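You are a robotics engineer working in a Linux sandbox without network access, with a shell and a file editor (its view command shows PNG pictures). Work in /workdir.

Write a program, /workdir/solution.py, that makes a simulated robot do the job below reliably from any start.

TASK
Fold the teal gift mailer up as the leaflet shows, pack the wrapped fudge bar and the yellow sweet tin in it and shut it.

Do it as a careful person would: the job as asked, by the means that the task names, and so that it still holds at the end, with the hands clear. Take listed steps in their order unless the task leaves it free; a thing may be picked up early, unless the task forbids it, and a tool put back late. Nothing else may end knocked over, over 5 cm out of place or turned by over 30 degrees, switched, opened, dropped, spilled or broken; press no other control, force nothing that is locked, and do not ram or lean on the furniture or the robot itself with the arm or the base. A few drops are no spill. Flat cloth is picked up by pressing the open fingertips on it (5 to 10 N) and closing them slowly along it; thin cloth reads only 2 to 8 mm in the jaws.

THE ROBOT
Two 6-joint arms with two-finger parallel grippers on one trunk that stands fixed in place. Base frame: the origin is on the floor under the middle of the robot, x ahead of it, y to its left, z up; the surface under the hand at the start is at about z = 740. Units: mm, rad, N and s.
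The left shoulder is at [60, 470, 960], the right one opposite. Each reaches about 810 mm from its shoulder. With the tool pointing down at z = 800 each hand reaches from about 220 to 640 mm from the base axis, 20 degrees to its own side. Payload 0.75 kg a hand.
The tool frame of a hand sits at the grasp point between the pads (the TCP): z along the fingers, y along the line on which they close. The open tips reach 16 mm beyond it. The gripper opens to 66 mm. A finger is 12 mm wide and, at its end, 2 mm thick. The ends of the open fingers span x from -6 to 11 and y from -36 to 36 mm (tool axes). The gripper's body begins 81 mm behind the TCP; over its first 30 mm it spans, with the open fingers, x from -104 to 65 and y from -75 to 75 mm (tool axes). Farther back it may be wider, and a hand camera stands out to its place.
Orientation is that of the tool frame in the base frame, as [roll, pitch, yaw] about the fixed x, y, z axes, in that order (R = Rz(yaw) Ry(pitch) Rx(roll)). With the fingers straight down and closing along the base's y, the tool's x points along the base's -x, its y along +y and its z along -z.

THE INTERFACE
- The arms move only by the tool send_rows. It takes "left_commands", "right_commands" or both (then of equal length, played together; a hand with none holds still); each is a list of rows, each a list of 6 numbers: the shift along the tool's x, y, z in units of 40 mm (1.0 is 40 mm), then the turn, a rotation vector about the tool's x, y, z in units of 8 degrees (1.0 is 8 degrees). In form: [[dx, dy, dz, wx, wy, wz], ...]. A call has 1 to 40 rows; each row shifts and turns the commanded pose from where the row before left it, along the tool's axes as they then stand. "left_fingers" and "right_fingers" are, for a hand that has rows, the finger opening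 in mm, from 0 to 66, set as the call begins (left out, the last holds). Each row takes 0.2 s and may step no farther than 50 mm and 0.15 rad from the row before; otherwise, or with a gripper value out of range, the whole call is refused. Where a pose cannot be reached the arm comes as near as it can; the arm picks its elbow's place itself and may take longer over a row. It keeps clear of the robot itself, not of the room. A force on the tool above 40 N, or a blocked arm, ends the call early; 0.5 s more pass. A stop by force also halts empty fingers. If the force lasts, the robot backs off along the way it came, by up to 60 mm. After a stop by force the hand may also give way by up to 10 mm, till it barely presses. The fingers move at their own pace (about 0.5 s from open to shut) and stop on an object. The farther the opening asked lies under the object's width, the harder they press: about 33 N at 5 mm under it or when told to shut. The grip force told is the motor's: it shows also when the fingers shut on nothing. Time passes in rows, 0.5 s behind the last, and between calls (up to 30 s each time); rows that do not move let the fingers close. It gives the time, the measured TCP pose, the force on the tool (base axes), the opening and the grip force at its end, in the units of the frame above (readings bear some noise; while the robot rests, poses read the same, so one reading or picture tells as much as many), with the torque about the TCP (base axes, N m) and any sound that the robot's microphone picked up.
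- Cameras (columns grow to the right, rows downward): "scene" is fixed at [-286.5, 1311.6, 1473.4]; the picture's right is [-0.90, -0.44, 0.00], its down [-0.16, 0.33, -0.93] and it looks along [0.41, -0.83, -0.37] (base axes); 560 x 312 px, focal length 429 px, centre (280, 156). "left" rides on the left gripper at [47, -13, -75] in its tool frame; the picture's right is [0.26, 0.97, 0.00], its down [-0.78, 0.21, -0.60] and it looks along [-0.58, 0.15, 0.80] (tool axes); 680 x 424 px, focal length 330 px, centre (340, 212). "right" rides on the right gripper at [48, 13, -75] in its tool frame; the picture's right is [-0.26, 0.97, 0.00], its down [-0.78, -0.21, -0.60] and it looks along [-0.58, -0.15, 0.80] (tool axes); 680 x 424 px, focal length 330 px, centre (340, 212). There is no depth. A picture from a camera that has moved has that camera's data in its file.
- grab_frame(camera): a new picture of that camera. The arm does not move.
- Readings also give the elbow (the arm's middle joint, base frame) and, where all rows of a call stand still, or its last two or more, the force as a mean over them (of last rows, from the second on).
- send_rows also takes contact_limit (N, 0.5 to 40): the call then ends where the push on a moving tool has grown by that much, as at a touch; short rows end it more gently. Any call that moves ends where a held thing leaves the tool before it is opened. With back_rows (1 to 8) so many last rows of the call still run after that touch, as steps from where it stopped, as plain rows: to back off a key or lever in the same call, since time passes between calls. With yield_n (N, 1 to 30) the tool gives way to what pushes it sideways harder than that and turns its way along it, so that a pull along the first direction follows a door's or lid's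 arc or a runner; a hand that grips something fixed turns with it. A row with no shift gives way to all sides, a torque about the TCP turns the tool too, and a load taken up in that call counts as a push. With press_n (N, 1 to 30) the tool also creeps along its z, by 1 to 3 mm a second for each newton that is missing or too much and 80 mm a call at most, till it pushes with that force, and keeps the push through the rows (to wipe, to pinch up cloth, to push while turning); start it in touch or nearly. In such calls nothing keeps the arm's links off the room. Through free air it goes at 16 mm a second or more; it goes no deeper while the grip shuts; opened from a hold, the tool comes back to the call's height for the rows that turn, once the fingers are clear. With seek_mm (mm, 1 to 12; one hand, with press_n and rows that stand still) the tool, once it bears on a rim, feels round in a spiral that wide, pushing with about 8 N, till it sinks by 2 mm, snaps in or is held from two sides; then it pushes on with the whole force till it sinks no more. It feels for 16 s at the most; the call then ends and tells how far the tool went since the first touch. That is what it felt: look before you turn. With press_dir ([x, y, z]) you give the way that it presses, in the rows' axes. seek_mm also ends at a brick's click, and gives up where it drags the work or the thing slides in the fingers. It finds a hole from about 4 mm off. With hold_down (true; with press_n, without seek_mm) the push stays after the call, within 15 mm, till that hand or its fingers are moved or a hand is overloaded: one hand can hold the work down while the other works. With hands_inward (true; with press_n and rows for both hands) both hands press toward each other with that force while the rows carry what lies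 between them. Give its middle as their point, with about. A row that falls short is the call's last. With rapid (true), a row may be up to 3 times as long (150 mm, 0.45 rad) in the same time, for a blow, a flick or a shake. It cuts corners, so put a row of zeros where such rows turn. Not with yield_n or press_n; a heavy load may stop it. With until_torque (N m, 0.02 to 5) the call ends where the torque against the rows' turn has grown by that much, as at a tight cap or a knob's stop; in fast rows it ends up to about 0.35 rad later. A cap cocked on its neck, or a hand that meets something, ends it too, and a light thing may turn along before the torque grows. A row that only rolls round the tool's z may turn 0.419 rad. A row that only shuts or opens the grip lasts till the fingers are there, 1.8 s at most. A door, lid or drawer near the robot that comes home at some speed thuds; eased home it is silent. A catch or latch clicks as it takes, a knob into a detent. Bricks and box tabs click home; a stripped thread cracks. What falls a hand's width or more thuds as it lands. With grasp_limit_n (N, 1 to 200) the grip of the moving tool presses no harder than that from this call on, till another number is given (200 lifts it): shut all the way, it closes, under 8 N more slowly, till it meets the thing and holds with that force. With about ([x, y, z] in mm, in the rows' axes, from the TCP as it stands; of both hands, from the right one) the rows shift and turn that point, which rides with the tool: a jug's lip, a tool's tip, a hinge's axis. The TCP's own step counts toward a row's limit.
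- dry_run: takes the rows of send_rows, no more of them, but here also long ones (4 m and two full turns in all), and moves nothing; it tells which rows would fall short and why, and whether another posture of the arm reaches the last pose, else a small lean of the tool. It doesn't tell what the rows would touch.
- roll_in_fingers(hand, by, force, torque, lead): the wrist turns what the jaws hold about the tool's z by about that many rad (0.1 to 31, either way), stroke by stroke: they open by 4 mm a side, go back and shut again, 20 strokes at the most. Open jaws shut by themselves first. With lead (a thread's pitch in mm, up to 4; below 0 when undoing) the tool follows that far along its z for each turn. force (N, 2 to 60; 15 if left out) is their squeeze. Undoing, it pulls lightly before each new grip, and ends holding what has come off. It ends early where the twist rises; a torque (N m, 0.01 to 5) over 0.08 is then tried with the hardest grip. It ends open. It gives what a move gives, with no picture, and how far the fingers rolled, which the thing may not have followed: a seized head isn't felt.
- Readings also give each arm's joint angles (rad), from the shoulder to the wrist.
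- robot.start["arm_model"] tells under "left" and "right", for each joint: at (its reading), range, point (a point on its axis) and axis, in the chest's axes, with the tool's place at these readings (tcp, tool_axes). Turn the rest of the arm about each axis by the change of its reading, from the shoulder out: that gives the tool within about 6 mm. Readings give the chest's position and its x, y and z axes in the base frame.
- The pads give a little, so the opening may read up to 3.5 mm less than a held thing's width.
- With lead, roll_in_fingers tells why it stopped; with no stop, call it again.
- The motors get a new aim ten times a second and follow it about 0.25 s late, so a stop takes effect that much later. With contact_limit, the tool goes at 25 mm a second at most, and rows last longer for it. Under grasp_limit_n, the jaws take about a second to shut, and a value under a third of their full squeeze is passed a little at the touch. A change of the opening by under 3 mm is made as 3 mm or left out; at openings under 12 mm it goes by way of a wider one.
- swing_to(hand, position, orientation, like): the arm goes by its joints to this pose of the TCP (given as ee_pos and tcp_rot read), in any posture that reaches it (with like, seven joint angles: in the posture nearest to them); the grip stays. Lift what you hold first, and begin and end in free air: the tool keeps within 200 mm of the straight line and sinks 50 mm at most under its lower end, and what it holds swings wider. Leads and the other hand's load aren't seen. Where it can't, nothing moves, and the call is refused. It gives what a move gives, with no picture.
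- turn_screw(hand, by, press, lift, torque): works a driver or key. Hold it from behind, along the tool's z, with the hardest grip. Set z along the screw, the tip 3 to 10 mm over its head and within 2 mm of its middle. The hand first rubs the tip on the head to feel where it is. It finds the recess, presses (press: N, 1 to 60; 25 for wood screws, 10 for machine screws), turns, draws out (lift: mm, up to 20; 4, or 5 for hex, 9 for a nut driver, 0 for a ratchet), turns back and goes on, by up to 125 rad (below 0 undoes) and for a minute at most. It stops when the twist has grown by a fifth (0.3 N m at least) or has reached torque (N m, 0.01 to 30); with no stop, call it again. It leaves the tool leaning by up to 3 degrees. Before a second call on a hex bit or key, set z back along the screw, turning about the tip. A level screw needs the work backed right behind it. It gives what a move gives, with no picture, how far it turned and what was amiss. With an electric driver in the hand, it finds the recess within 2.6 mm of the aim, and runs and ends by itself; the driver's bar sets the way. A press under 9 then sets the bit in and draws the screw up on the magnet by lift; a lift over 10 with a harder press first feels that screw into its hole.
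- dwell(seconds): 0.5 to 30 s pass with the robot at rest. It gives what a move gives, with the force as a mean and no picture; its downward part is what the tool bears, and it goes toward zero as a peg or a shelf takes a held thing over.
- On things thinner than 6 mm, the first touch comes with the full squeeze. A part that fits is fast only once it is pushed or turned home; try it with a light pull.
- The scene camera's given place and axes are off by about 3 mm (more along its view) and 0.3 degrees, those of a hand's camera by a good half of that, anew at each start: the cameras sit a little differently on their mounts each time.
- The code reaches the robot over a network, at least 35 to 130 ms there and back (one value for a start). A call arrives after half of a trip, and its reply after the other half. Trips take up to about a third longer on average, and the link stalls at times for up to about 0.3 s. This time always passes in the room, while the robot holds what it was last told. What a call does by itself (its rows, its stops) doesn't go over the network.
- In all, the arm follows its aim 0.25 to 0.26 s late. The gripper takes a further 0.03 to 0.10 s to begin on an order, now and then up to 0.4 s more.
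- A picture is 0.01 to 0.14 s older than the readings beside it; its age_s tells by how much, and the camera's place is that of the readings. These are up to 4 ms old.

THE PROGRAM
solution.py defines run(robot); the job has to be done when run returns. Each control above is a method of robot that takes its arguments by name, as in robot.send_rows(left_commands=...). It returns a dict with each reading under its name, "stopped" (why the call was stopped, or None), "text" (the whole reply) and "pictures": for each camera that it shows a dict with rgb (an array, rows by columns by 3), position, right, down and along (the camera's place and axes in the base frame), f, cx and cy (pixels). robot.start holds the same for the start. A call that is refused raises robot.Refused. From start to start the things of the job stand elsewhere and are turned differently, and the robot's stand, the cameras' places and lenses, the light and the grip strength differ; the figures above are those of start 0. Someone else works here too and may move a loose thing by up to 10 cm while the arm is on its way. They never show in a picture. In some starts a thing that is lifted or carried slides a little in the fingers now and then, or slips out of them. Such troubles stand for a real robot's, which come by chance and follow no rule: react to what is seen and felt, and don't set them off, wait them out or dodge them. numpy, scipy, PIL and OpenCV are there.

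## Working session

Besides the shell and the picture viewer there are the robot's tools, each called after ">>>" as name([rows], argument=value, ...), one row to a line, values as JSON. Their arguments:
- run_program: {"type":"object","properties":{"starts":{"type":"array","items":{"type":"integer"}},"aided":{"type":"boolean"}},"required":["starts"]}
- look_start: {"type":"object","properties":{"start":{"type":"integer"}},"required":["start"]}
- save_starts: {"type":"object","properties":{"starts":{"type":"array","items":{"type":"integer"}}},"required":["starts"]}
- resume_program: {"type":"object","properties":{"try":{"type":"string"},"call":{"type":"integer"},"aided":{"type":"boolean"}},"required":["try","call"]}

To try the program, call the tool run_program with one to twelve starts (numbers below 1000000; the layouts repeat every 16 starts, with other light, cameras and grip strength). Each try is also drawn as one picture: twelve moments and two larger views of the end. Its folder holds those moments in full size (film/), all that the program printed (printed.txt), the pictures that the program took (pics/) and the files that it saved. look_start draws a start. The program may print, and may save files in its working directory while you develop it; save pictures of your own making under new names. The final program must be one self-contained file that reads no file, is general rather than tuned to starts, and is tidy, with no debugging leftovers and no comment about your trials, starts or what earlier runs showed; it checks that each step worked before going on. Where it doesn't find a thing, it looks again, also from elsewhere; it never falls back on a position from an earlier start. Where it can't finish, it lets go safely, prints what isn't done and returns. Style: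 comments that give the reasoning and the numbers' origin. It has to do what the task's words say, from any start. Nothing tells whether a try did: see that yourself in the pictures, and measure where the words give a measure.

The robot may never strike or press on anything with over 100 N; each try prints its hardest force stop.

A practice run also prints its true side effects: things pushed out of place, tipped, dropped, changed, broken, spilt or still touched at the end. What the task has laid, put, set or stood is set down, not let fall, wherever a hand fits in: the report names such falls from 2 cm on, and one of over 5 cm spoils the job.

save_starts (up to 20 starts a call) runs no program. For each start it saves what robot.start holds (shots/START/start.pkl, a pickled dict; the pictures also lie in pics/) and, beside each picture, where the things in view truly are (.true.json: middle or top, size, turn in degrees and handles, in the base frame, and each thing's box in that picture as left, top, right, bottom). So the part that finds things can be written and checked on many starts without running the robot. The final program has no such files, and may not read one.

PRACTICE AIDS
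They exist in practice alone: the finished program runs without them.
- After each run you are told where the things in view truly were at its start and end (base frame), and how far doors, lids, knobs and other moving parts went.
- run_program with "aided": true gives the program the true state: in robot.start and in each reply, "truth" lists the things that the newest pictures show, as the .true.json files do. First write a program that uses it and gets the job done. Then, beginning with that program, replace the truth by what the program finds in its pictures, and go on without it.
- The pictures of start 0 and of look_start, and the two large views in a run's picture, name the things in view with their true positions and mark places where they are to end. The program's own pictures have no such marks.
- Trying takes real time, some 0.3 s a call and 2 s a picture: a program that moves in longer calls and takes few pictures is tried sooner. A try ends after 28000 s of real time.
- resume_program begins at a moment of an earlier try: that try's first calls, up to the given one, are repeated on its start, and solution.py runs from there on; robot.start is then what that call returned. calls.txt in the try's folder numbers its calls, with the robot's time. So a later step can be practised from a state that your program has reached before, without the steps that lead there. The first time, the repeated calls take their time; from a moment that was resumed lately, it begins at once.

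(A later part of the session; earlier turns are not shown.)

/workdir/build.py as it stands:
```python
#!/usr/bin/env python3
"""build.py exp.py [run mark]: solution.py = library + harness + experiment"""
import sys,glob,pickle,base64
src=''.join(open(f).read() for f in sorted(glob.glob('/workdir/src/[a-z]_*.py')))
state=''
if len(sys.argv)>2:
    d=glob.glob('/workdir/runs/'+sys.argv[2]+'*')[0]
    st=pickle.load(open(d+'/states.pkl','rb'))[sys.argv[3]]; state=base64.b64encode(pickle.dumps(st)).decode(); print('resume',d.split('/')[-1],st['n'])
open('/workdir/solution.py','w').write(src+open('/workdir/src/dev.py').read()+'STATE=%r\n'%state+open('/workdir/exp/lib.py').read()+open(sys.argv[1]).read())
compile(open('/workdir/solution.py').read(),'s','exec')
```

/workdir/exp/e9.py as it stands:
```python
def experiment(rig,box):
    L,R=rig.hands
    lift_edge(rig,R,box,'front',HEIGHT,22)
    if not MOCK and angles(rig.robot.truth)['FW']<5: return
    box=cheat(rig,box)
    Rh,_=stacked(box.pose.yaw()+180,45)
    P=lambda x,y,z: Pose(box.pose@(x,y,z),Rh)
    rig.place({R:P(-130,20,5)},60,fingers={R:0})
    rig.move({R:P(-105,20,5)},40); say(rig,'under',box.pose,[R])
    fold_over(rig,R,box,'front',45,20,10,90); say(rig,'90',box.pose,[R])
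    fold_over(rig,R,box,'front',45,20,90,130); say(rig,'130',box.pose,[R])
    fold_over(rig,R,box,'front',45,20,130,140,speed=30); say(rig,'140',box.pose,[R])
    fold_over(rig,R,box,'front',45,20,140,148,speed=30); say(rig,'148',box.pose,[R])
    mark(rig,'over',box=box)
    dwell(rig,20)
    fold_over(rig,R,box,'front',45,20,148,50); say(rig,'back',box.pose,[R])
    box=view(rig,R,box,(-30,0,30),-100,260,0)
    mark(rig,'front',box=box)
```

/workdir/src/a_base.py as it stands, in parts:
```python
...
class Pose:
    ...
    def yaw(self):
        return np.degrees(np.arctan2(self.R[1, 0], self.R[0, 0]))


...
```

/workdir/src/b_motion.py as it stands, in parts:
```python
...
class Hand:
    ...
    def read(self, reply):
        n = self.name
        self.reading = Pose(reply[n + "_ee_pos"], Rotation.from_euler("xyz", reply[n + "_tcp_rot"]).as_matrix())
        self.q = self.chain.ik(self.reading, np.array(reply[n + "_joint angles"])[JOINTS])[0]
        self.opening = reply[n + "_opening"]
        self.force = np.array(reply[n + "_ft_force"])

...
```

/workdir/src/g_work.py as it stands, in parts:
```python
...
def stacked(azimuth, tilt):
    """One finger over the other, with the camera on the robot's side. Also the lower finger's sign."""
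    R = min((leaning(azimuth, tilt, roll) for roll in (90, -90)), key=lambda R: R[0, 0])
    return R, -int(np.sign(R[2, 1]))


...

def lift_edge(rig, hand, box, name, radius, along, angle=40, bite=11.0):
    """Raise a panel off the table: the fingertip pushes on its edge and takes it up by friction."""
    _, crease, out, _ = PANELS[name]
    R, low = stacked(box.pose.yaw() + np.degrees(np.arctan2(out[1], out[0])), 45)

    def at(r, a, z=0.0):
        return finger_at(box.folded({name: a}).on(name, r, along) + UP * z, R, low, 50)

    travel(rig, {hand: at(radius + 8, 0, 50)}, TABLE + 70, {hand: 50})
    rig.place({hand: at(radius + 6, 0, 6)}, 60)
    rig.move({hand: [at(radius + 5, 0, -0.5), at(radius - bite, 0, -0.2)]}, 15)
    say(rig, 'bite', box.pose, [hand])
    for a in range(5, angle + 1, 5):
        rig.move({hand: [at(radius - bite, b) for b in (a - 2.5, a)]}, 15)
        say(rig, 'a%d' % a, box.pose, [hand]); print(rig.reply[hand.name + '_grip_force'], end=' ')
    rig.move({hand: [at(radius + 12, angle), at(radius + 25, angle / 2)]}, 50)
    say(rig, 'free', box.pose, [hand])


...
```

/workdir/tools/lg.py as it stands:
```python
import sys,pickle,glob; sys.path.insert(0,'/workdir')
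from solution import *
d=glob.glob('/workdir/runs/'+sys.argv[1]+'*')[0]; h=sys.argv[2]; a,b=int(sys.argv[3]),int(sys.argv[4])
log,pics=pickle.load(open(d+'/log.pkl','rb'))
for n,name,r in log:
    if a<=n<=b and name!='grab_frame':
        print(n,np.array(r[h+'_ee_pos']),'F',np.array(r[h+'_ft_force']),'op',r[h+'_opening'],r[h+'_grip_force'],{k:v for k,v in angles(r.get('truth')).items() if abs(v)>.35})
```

```bash
cd /workdir && python3 - <<'E'
s=open('src/g_work.py').read()
s=s.replace("R, low = stacked(box.pose.yaw() + np.degrees(np.arctan2(out[1], out[0])), 45)\n\n    def at","R, low = stacked(box.pose.yaw() + np.degrees(np.arctan2(out[1], out[0])), 15)\n\n    def at")
s=s.replace("at(radius + 5, 0, -0.5), at(radius - bite, 0, -0.2)","at(radius + 5, 0, -1.2), at(radius - bite, 0, -0.9)")
s=s.replace("bite=11.0","bite=10.0")
open('src/g_work.py','w').write(s)
E
./build.py exp/e9.py 016 held && python3 tools/mock.py 13
```

```text
resume 016_start13 91
94 bite; 95 a5; 0 96 a10; 0 97 a15; 0 98 a20; 0 99 a25; 0 100 a30; 0 101 a35; 0 102 a40; 0 103 free; 105 under; 106 90; 107 130; 108 140; 109 148; mark over 109
110 back; mark front 112

mock time 34 s, 112 calls
```

>>> resume_program(try="016_start13", call=91, aided=true)

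```text
start 13: the program ran to its end; ended at 203 s after 12 calls; force stops 0; side effects: giftbox is still touched; picture: runs/019_start13/film.png
truly, at the start (base frame, mm): teal gift mailer middle [327.0, -157.0, 741.0], turned -77.0 degrees; wrapped fudge bar middle [303.0, 149.0, 749.0], turned 3.0 degrees; teal gift mailer inside top [331.0, -156.0, 743.0], turned -77.0 degrees; yellow sweet tin middle [497.0, 104.0, 749.0], turned 19.0 degrees; teal gift mailer left inner wall middle [285.0, 24.0, 741.0], turned to 0.0 degrees (shut 90.0, open 0.0); teal gift mailer left wall top middle [293.0, -8.0, 741.0], turned to 0.0 degrees (shut 90.0, open 0.0); teal gift mailer left back ear middle [383.0, -33.0, 741.0], turned to 0.0 degrees (shut 90.0, open 0.0); teal gift mailer left outer wall middle [300.0, -41.0, 741.0], turned to -0.0 degrees (shut 90.0, open 0.0); teal gift mailer right outer wall middle [354.0, -273.0, 741.0], turned to -0.0 degrees (shut 90.0, open 0.0); teal gift mailer right wall top middle [361.0, -306.0, 741.0], turned to 0.0 degrees (shut 90.0, open 0.0); teal gift mailer right back ear middle [432.0, -244.0, 741.0], turned to 0.0 degrees (shut 90.0, open 0.0); teal gift mailer right inner wall middle [369.0, -338.0, 741.0], turned to 0.0 degrees (shut 90.0, open 0.0); teal gift mailer left lid wing middle [467.0, -23.0, 741.0], turned to 0.0 degrees (shut 90.0, open 0.0); teal gift mailer right front ear middle [271.0, -281.0, 741.0], turned to -0.0 degrees (shut 90.0, open 0.0); teal gift mailer back wall middle [409.0, -138.0, 741.0], turned to -0.0 degrees (shut 90.0, open 0.0); teal gift mailer left front ear middle [222.0, -70.0, 741.0], turned to -0.0 degrees (shut 90.0, open 0.0)
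truly, at the end (base frame, mm): teal gift mailer middle [398.0, -40.0, 741.0], turned -2.0 degrees; wrapped fudge bar middle [261.0, 305.0, 749.0], turned -1.0 degrees; teal gift mailer inside top [398.0, -36.0, 743.0], turned -2.0 degrees; teal gift mailer back wall middle [401.0, 44.0, 741.0], turned to 0.0 degrees (shut 90.0, open 0.0); teal gift mailer front wall middle [396.0, -124.0, 742.0], turned to -0.0 degrees (shut 90.0, open 0.0); teal gift mailer left front ear middle [288.0, -119.0, 742.0], turned to 0.2 degrees (shut 90.0, open 0.0); teal gift mailer left back ear middle [292.0, 46.0, 742.0], turned to 0.2 degrees (shut 90.0, open 0.0); teal gift mailer right outer wall middle [517.0, -43.0, 742.0], turned to 0.0 degrees (shut 90.0, open 0.0); teal gift mailer left outer wall middle [279.0, -37.0, 742.0], turned to 0.3 degrees (shut 90.0, open 0.0); teal gift mailer lid middle [403.0, 126.0, 742.0], turned to 0.1 degrees (shut 90.0, open 0.0); teal gift mailer right front ear middle [504.0, -126.0, 742.0], turned to 0.0 degrees (shut 90.0, open 0.0); teal gift mailer right wall top middle [551.0, -44.0, 742.0], turned to 0.0 degrees (shut 90.0, open 0.0); teal gift mailer left wall top middle [246.0, -36.0, 742.0], turned to 0.3 degrees (shut 90.0, open 0.0); teal gift mailer right lid wing middle [503.0, 124.0, 742.0], turned to 0.1 degrees (shut 90.0, open 0.0); teal gift mailer left lid wing middle [304.0, 130.0, 742.0], turned to 0.1 degrees (shut 90.0, open 0.0); teal gift mailer right inner wall middle [584.0, -45.0, 742.0], turned to 0.0 degrees (shut 90.0, open 0.0)
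truly, parts that move: teal gift mailer left inner wall turns from 90 (shut) to 0 (open) degrees: 0 at the start, 0 to 0 on the way, 0 at the end; teal gift mailer left wall top turns from 90 (shut) to 0 (open) degrees: 0 at the start, 0 to 0.4 on the way, 0.3 at the end; teal gift mailer left back ear turns from 90 (shut) to 0 (open) degrees: 0 at the start, 0 to 0.2 on the way, 0.2 at the end; teal gift mailer left outer wall turns from 90 (shut) to 0 (open) degrees: -0 at the start, -0 to 0.3 on the way, 0.3 at the end; teal gift mailer right outer wall turns from 90 (shut) to 0 (open) degrees: -0 at the start, -0 to 0.1 on the way, 0 at the end; teal gift mailer right wall top turns from 90 (shut) to 0 (open) degrees: 0 at the start, 0 to 0 on the way, 0 at the end; teal gift mailer right back ear turns from 90 (shut) to 0 (open) degrees: 0 at the start, 0 to 0 on the way, 0 at the end; teal gift mailer right inner wall turns from 90 (shut) to 0 (open) degrees: 0 at the start, 0 to 0 on the way, 0 at the end
94 bite r[-92  22   7] e[-12   0   1] |  | 396,-41,88
95 a5 r[-89  20   7] e[-9 -2 -4] |  | 397,-40,88
2.0 96 a10 r[-89  20   9] e[-10  -2  -6] | FW 2 | 398,-40,88
1.6 97 a15 r[-89  20  12] e[-10  -2  -7] | FW 5 | 398,-40,88
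2.5 98 a20 r[-89  20  16] e[-11  -2  -8] | FW 7 BW 1 | 398,-40,88 tilt 1
3.0 99 a25 r[-88  20  20] e[-13  -2  -8] | FW 9 BW 1 | 398,-40,88 tilt 1
2.6 100 a30 r[-88  19  22] e[-14  -3 -10] | FW 10 BW 2 | 398,-40,88 tilt 2
2.8 101 a35 r[-72  24  35] e[ 0  2 -1] |  | 398,-40,88
0.1 102 a40 r[-70  23  38] e[ 0  1 -2] |  | 398,-40,88
0.0 103 free r[-110   22   35] e[ 0  0 -1] |  | 398,-40,88
```

```bash
cd /workdir && python3 tools/lg.py 019 right 92 103 | cut -c1-130; python3 tools/lg.py 019 left 92 103 | cut -c1-70; python3 tools/lg.py 018 right 93 100 | cut -c1-130; python3 tools/lg.py 016 left 86 91 | cut -c1-70
```

```text
92 [ 373.2 -144.1  809.8] F [0.5 1.2 3.2] op 49.7 0.2 {'lT': 0.4}
93 [ 372.7 -141.3  765.1] F [-0.4 -1.2  2.9] op 49.7 0.0 {'lT': 0.4}
94 [ 373.3 -137.3  759.6] F [-14.6 -19.7  20.3] op 51.1 4.7 {'lT': 0.4}
95 [ 375.2 -134.7  759.8] F [-1.4 -5.8 -5.5] op 50.4 2.0 {}
96 [ 375.3 -134.6  762. ] F [ 0.5 -3.3 -7. ] op 50.1 1.6 {'FW': 2.4}
97 [ 375.6 -134.6  765. ] F [-0.3 -4.6 -7.9] op 50.4 2.5 {'FW': 4.9}
98 [ 375.8 -134.5  768.8] F [-1.1 -4.9 -7.9] op 50.4 3.0 {'FW': 7.3, 'BW': 0.7}
99 [ 376.  -134.1  772.2] F [-0.3 -5.  -8.4] op 50.6 2.6 {'FW': 8.6, 'BW': 1.3}
100 [ 376.4 -133.5  775. ] F [-1.2 -6.4 -6.9] op 50.6 2.8 {'FW': 9.9, 'BW': 1.9}
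101 [ 372.6 -117.5  786.8] F [-0.2  0.1 -5.3] op 49.7 0.1 {}
102 [ 373.7 -115.6  790. ] F [ 0.5 -0.8 -6.1] op 49.7 0.0 {}
103 [ 372.5 -155.5  787.5] F [ 6.7  5.7 -4.8] op 49.7 0.0 {}
92 [408.8   2.9 766.6] F [-5.4  5.6 10.1] op 60.0 0.1 {'lT': 0.4}
93 [408.9   2.8 766.6] F [-5.8  6.   9.9] op 60.0 0.3 {'lT': 0.4}
94 [409.1   2.7 766.5] F [-4.6  5.3 10.4] op 60.0 0.0 {'lT': 0.4}
95 [409.8   3.3 766.8] F [-4.4  5.4 10.2] op 60.3 1.2 {}
96 [409.9   3.3 766.7] F [-4.5  5.4 10.5] op 60.3 0.6 {'FW': 2.4}
97 [409.9   3.3 766.7] F [-5.2  6.4 10.1] op 60.3 0.1 {'FW': 4.9}
98 [410.    3.3 766.8] F [-4.9  6.4 11.3] op 60.3 0.5 {'FW': 7.3, 'BW'
99 [410.1   3.3 767. ] F [-5.9  6.4 12.9] op 60.3 0.6 {'FW': 8.6, 'BW'
100 [410.2   3.3 767.2] F [-4.6  6.9 13.2] op 60.3 0.5 {'FW': 9.9, 'BW
101 [410.6   3.3 766.7] F [-3.9  5.   9.3] op 60.3 0.0 {}
102 [410.6   3.3 766.6] F [-3.7  4.  10.2] op 60.3 0.1 {}
103 [410.7   3.2 766.6] F [-3.   4.  10.1] op 60.3 0.2 {}
93 [ 365.7 -145.8  774.9] F [-3.4 -3.3  4.2] op 49.7 0.0 {'lT': 0.4}
94 [ 376.6 -138.4  770.6] F [ -5.8 -13.3  10.9] op 49.5 0.0 {'lT': 0.4}
95 [ 375.3 -137.6  770.7] F [ 6.3 -2.2 -5.1] op 50.1 1.7 {'lO': 0.4, 'lT': 0.4}
96 [ 373.1 -137.3  772.8] F [ 6.1 -1.5 -8.2] op 50.1 2.0 {'FW': 0.6, 'lO': 0.4, 'lT': 0.4}
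97 [ 373.3 -137.3  776.1] F [ 6.4 -3.1 -7.8] op 50.4 2.1 {'FW': 3.8, 'lO': 0.4, 'lT': 0.4}
98 [ 364.4 -127.1  782.5] F [-0.6 -1.  -6.2] op 49.7 0.1 {'lO': 0.4, 'lT': 0.4}
99 [ 366.8 -125.6  787.6] F [-0.7  0.2 -6.3] op 49.7 0.1 {'lO': 0.4, 'lT': 0.4}
100 [ 366.5 -123.4  791.2] F [-0.8 -0.9 -4.4] op 49.7 0.1 {'lO': 0.4, 'lT': 0.4}
86 [ 296.2  215.9 1045.4] F [ 1.   0.2 -2.7] op 0.0 26.0 {'lT': 0.4}
87 [403.1   6.5 824.8] F [-6.6  6.   3.4] op 0.0 25.9 {'lT': 0.4}
88 [404.4   6.  772.1] F [-6.4  5.9  3.6] op 60.0 0.0 {'lT': 0.4}
89 [408.2   3.5 766.7] F [-6.   4.8  8.1] op 60.0 0.1 {'lT': 0.4}
90 [408.6   3.1 766.6] F [-6.6  6.1 12. ] op 60.0 0.0 {'lT': 0.4}
```

```bash
cd /workdir && ls && wc -l src/*.py exp/*.py tools/*.py && cat src/a_base.py src/b_motion.py
```

```text
build.py
exp
pics
runs
shots
solution.py
src
start0
tools
v
  142 src/a_base.py
  204 src/b_motion.py
  220 src/c_blank.py
  106 src/d_survey.py
  113 src/dev.py
   64 src/e_model.py
   67 src/g_work.py
    6 exp/e1.py
   26 exp/e2.py
   30 exp/e3.py
   24 exp/e4.py
   18 exp/e5.py
   20 exp/e6.py
   22 exp/e7.py
   50 exp/e8.py
   18 exp/e9.py
   22 exp/lib.py
   15 tools/c1.py
   20 tools/c2.py
   42 tools/c3.py
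   40 tools/c4.py
   14 tools/c5.py
   23 tools/f1.py
   31 tools/f2.py
   36 tools/f3.py
   19 tools/f4.py
   22 tools/f5.py
   79 tools/fit0.py
   19 tools/geo.py
   44 tools/kin.py
    7 tools/lg.py
   80 tools/mock.py
   15 tools/mont.py
   12 tools/t1.py
   12 tools/t2.py
   10 tools/tab.py
 1692 total
import cv2
import numpy as np
from scipy import ndimage as ndi
from scipy.optimize import least_squares
from scipy.spatial.transform import Rotation

TABLE = 740.0                        # height of the work top, from the task sheet
UP = np.array([0.0, 0.0, 1.0])
DOWN = np.diag([-1.0, 1.0, -1.0])    # fingers straight down, closing along the base's y
TIP = np.array([3.3, 0.0, 16.0])     # middle of the two fingertip edges in the tool frame
JOINTS = [0, 1, 3, 4, 5, 6]          # the third of the seven readings is a dummy


class Failed(Exception):
    """A step that could not be brought to its end."""


def vec(*a):
    return np.array(a, float)


def unit(v):
    return np.asarray(v, float) / np.linalg.norm(v)


def rot(w):
    """Rotation matrix of a rotation vector."""
    t = np.sqrt(w[0] * w[0] + w[1] * w[1] + w[2] * w[2])
    if t < 1e-12:
        return np.eye(3)
    x, y, z = w[0] / t, w[1] / t, w[2] / t
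    k = np.array([[0, -z, y], [z, 0, -x], [-y, x, 0]])
    return np.eye(3) + np.sin(t) * k + (1 - np.cos(t)) * k @ k


def rotvec(m):
    return Rotation.from_matrix(m).as_rotvec()


def rx(deg):
    return rot((np.radians(deg), 0, 0))


def ry(deg):
    return rot((0, np.radians(deg), 0))


def rz(deg):
    return rot((0, 0, np.radians(deg)))


def sind(deg):
    return np.sin(np.radians(deg))


def cosd(deg):
    return np.cos(np.radians(deg))


class Pose:
    """A rigid frame: origin p and axes R (columns)."""

    def __init__(self, p, R):
        self.p, self.R = np.array(p, float), np.array(R, float)

    def __matmul__(self, other):
        if isinstance(other, Pose):
            return Pose(self.R @ other.p + self.p, self.R @ other.R)
        return np.asarray(other, float) @ self.R.T + self.p

    def inv(self):
        return Pose(-self.R.T @ self.p, self.R.T)

    def moved(self, d):
        return Pose(self.p + d, self.R)

    def toward(self, other, u):
        return Pose(self.p + (other.p - self.p) * u, self.R @ rot(rotvec(self.R.T @ other.R) * u))

    def gap(self, other):
        """Distance in mm and angle in rad to another pose."""
        return np.linalg.norm(other.p - self.p), np.linalg.norm(rotvec(self.R.T @ other.R))

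    def yaw(self):
        return np.degrees(np.arctan2(self.R[1, 0], self.R[0, 0]))


def flat(x, y, yaw):
    """A frame that lies on the work top."""
    return Pose((x, y, TABLE), rz(yaw))


class Chain:
    """Kinematics of one arm, from robot.start["arm_model"]."""

    def __init__(self, start, name):
        m = start["arm_model"][name]
        chest = Pose(start["chest position"], np.array(start["chest axes"]).T)
        self.at = np.array(m["at"])[JOINTS]
        self.range = np.array(m["range"])[JOINTS]
        self.point = chest @ np.array(m["point"])[JOINTS]
        self.axis = np.array([unit(chest.R @ a) for a in np.array(m["axis"])[JOINTS]])
        axes = Rotation.from_matrix(np.array(m["tool_axes"]).T).as_matrix()
        self.tool = chest @ Pose(m["tcp"], axes)

    def links(self, q):
        """Tool pose, and a point on and the direction of each joint's axis."""
        R, t, points, axes = np.eye(3), np.zeros(3), [], []
        for point, axis, turn in zip(self.point, self.axis, q - self.at):
            points.append(R @ point + t)
            axes.append(R @ axis)
            step = rot(axis * turn)
            t = R @ (point - step @ point) + t
            R = R @ step
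        return Pose(t, R) @ self.tool, np.array(points), np.array(axes)

    def fk(self, q):
        return self.links(q)[0]

    def ik(self, goal, q):
        """Joint angles nearest to q for a tool pose, and what is left of the error (mm)."""
        q = np.array(q, float)
        for _ in range(40):
            tool, points, axes = self.links(q)
            err = np.r_[goal.p - tool.p, 200 * rotvec(goal.R @ tool.R.T)]
            if np.linalg.norm(err) < 0.05:
                break
            jac = np.vstack([np.cross(axes, tool.p - points).T, 200 * axes.T])
            step = np.linalg.solve(jac.T @ jac + 25 * np.eye(6), jac.T @ err)
            q = np.clip(q + step * min(1, 0.3 / np.abs(step).max()), *self.range.T)
        return q, np.linalg.norm(err)

    def gravity(self, q):
        """Rough gravity torque at each joint (N m); link masses typical of such an arm."""
        tool, pts, axes = self.links(q)
        mass = vec(0.8, 0.35, 0.4, 0.2, 0.7)
        middle = np.vstack([(pts[1:5] + pts[2:6]) / 2, tool @ (-8, 0, -95)])
        out = np.zeros(6)
        for j in range(1, 6):
            lever = (mass[j - 1:, None] * (middle[j - 1:] - pts[j])).sum(0) / 1000
            out[j] = np.cross(lever, -9.81 * UP) @ axes[j]
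        return out


# ---------------------------------------------------------------- moving the arms

class Hand:
    """One arm: its calibration, its commanded pose and its soft joints.

    All poses outside this class are true poses of the fingertips' middle (TIP).
    """

    def __init__(self, start, name):
        self.name, self.side = name, 1 if name == "left" else -1
        self.chain = Chain(start, name)
        self.zero = np.zeros(6)              # true joint angle minus its reading
        self.shift = np.zeros(3)             # error of the arm's foot
        self.q = self.chain.at.copy()
        self.read(start)
        self.command = self.reading
        pic = start["pictures"][name]
        self.mount0 = self.reading.inv() @ camera_pose(pic)
        self.mount = self.mount0             # camera in the tool frame
        # A joint rests short of its command by sag + friction, both growing with its
        # load (rad, and rad per N m); starting values, refined in learn().
        self.sag, self.sag_load = np.zeros(6), vec(0, -2.3, -3.0, -8.0, -4.0, 0) / 1000
        self.friction = vec(5.0, 3.0, 2.0, 3.0, 2.0, 5.0) / 1000
        self.friction_load = vec(0, 1.2, 1.4, 0, 0, 0) / 1000
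        self.way = np.zeros(6)               # the side of its friction each joint stands on
        self.aim = self.q.copy()             # the joint readings last aimed at

    def read(self, reply):
        n = self.name
        self.reading = Pose(reply[n + "_ee_pos"], Rotation.from_euler("xyz", reply[n + "_tcp_rot"]).as_matrix())
        self.q = self.chain.ik(self.reading, np.array(reply[n + "_joint angles"])[JOINTS])[0]
        self.opening = reply[n + "_opening"]
        self.force = np.array(reply[n + "_ft_force"])

    def tool(self, q=None):
        return self.chain.fk((self.q if q is None else q) + self.zero).moved(self.shift)

    def tip(self, q=None):
        tool = self.tool(q)
        return Pose(tool @ TIP, tool.R)

    def goal(self):
        return self.tip(self.aim)

    def camera(self, q=None):
        return self.tool(q) @ self.mount

    def joints_for(self, tip, near):
        q, err = self.chain.ik(Pose(tip @ -TIP - self.shift, tip.R), near + self.zero)
        return q - self.zero, err

    def solve(self, tip):
        """Joint readings for a pose, in the usual posture: elbow up, wrist bent downward."""
        wrist = tip @ (0, 0, -216) - self.chain.point[1]
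        waist = -self.side * np.arctan2(wrist[1], wrist[0])
        seed = vec(waist, 0.4, 1.2, 0, 1.5, 0)
        start = self.chain.fk(seed)
        roll = (start.R.T @ tip.R)[:2, 0]
        seed[5] = np.arctan2(roll[1], roll[0]) * np.sign(start.R[:, 2] @ self.chain.links(seed)[2][5])
        return self.joints_for(tip, seed)

    def arc(self, tip, lowest=0):
        """Poses on the way to tip that turn each joint evenly, kept above a height."""
        q, err = self.solve(tip)
        if err > 3:
            raise Failed("the %s hand cannot reach %s" % (self.name, np.round(tip.p)))
        count = int(np.abs(q - self.aim).max() / 0.08) + 2
        poses = [self.tip(self.aim + (q - self.aim) * u) for u in np.linspace(0, 1, count)[1:-1]]
        return [p.moved(UP * max(0, lowest - p.p[2])) for p in poses] + [tip]

    def lag(self, q, way):
        load = self.chain.gravity(q)
        return self.sag + self.sag_load * load + way * (self.friction + self.friction_load * np.abs(load))

    def rows(self, path):
        """Rows that take the fingertips through a list of poses, leading each joint by its lag."""
        qs, q = [], self.aim
        for pose in path:
            q, err = self.joints_for(pose, q)
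            if err > 3:
                raise Failed("the %s hand cannot reach %s" % (self.name, np.round(pose.p)))
            qs.append(q)
        rows, last = [], self.aim
        for q in qs:
            # the lead changes sides over 2 mrad of travel, so that a resting joint is not shaken
            self.way = np.clip(self.way + (q - last) / 0.001, -1, 1)
            last = q
            target = self.chain.fk(q + self.lag(q, self.way))
            step = self.command.inv() @ target
            turn = rotvec(step.R)
            scale = min(1, 48 / max(np.linalg.norm(step.p), 1e-6), 0.145 / max(np.linalg.norm(turn), 1e-6))
            rows.append([float(v) for v in np.r_[step.p / 40, turn / np.radians(8)] * scale])
            self.command = self.command @ Pose(step.p * scale, rot(turn * scale))
        self.aim = last
        return rows

    def learn(self, gain=0.8):
        """After a move through free air, what is left of the error is sag."""
        if np.abs(self.aim - self.q).max() < 0.15:
            self.sag += gain * np.clip(self.aim - self.q, -0.02, 0.02)

    def error(self):
        return self.tip().p - self.goal().p


def camera_pose(pic):
    axes = np.array([pic["right"], pic["down"], pic["along"]]).T
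    return Pose(pic["position"], Rotation.from_matrix(axes).as_matrix())


def efforts(hand, keys):
    """Running length of a list of key poses, in mm; a radian of the tool or of a joint counts as 250."""
    q, out = hand.aim, [0.0]
    for a, b in zip(keys, keys[1:]):
        new = hand.joints_for(b, q)[0]
        shift, turn = a.gap(b)
        out.append(out[-1] + max(shift, 250 * turn, 250 * np.abs(new - q).max(), 1e-3))
        q = new
    return np.array(out)


def sample(keys, effort, count):
    """count poses along a list of key poses, evenly spaced in effort, without the first."""
    out = []
    for e in np.linspace(0, effort[-1], count + 1)[1:]:
        i = min(np.searchsorted(effort, e), len(keys) - 1)
        out.append(keys[i - 1].toward(keys[i], (e - effort[i - 1]) / (effort[i] - effort[i - 1])))
    return out


class Rig:
    """Both arms and the cameras."""

    def __init__(self, robot):
        self.robot = robot
        self.left, self.right = Hand(robot.start, "left"), Hand(robot.start, "right")
        self.hands = (self.left, self.right)
        self.reply = robot.start

    def other(self, hand):
        return self.left if hand is self.right else self.right

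    def take(self, reply):
        self.reply = reply
        for hand in self.hands:
            hand.read(reply)
        return reply

    def move(self, paths, speed=150, fingers=None, free=False, rest=0, **options):
        """Take hands along their key poses ({hand: [pose, ...]}), together, at speed mm/s.

        With free, the hands touch nothing, so what they lag by is learned as sag.
        Returns False if a force ended the move early.
        """
        keys = {h: [h.goal()] + ([p] if isinstance(p, Pose) else list(p)) for h, p in paths.items()}
        effort = {h: efforts(h, ks) for h, ks in keys.items()}
        count = int(np.ceil(max(e[-1] for e in effort.values()) / (0.2 * min(speed, 170))))
        poses = {h: sample(ks, effort[h], count) + [ks[-1]] * rest for h, ks in keys.items()}
        for first in range(0, count + rest, 40):
            args = {h.name + "_commands": h.rows(p[first:first + 40]) for h, p in poses.items()}
            args.update({h.name + "_fingers": float(w) for h, w in (fingers or {}).items()})
            reply = self.take(self.robot.send_rows(**args, **options))
            if reply["stopped"]:
                self.stopped(paths)
                return False
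        for hand in paths:
            if free is True or (free and hand in free):
                hand.learn()
        return True

    def stopped(self, hands):
        """After a stop the robot takes the measured pose as its command."""
        for hand in hands:
            hand.command, hand.aim, hand.way = hand.reading, hand.q.copy(), np.zeros(6)

    def settle(self, hands, within=1.2, tries=3):
        """Bring hands in free air to within so many mm of their goal."""
        for _ in range(tries):
            off = [h for h in hands if np.linalg.norm(h.error()) > within]
            if not off:
                return
            paths = {h: h.goal() for h in off}
            for hand in off:
                hand.aim = hand.q.copy()
            self.move(paths, 40, free=True)

    def place(self, paths, speed=150, fingers=None, within=1.2):
        """Move through free air and end exactly."""
        done = self.move(paths, speed, fingers, free=True, rest=1)
        if done:
            self.settle(list(paths), within)
        return done

    def grip(self, fingers, rows=4, **options):
        self.move({h: h.goal() for h in fingers}, fingers=fingers, rest=rows - 1, **options)

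    def look(self, hand):
        """A picture from a hand's camera, with the joint readings it was taken at."""
        pic = dict(self.robot.grab_frame(camera=hand.name)["pictures"][hand.name])
        reading = camera_pose(pic) @ hand.mount0.inv()
        pic.update(hand=hand, q=hand.chain.ik(reading, hand.q)[0], opening=hand.opening)
        return pic
```

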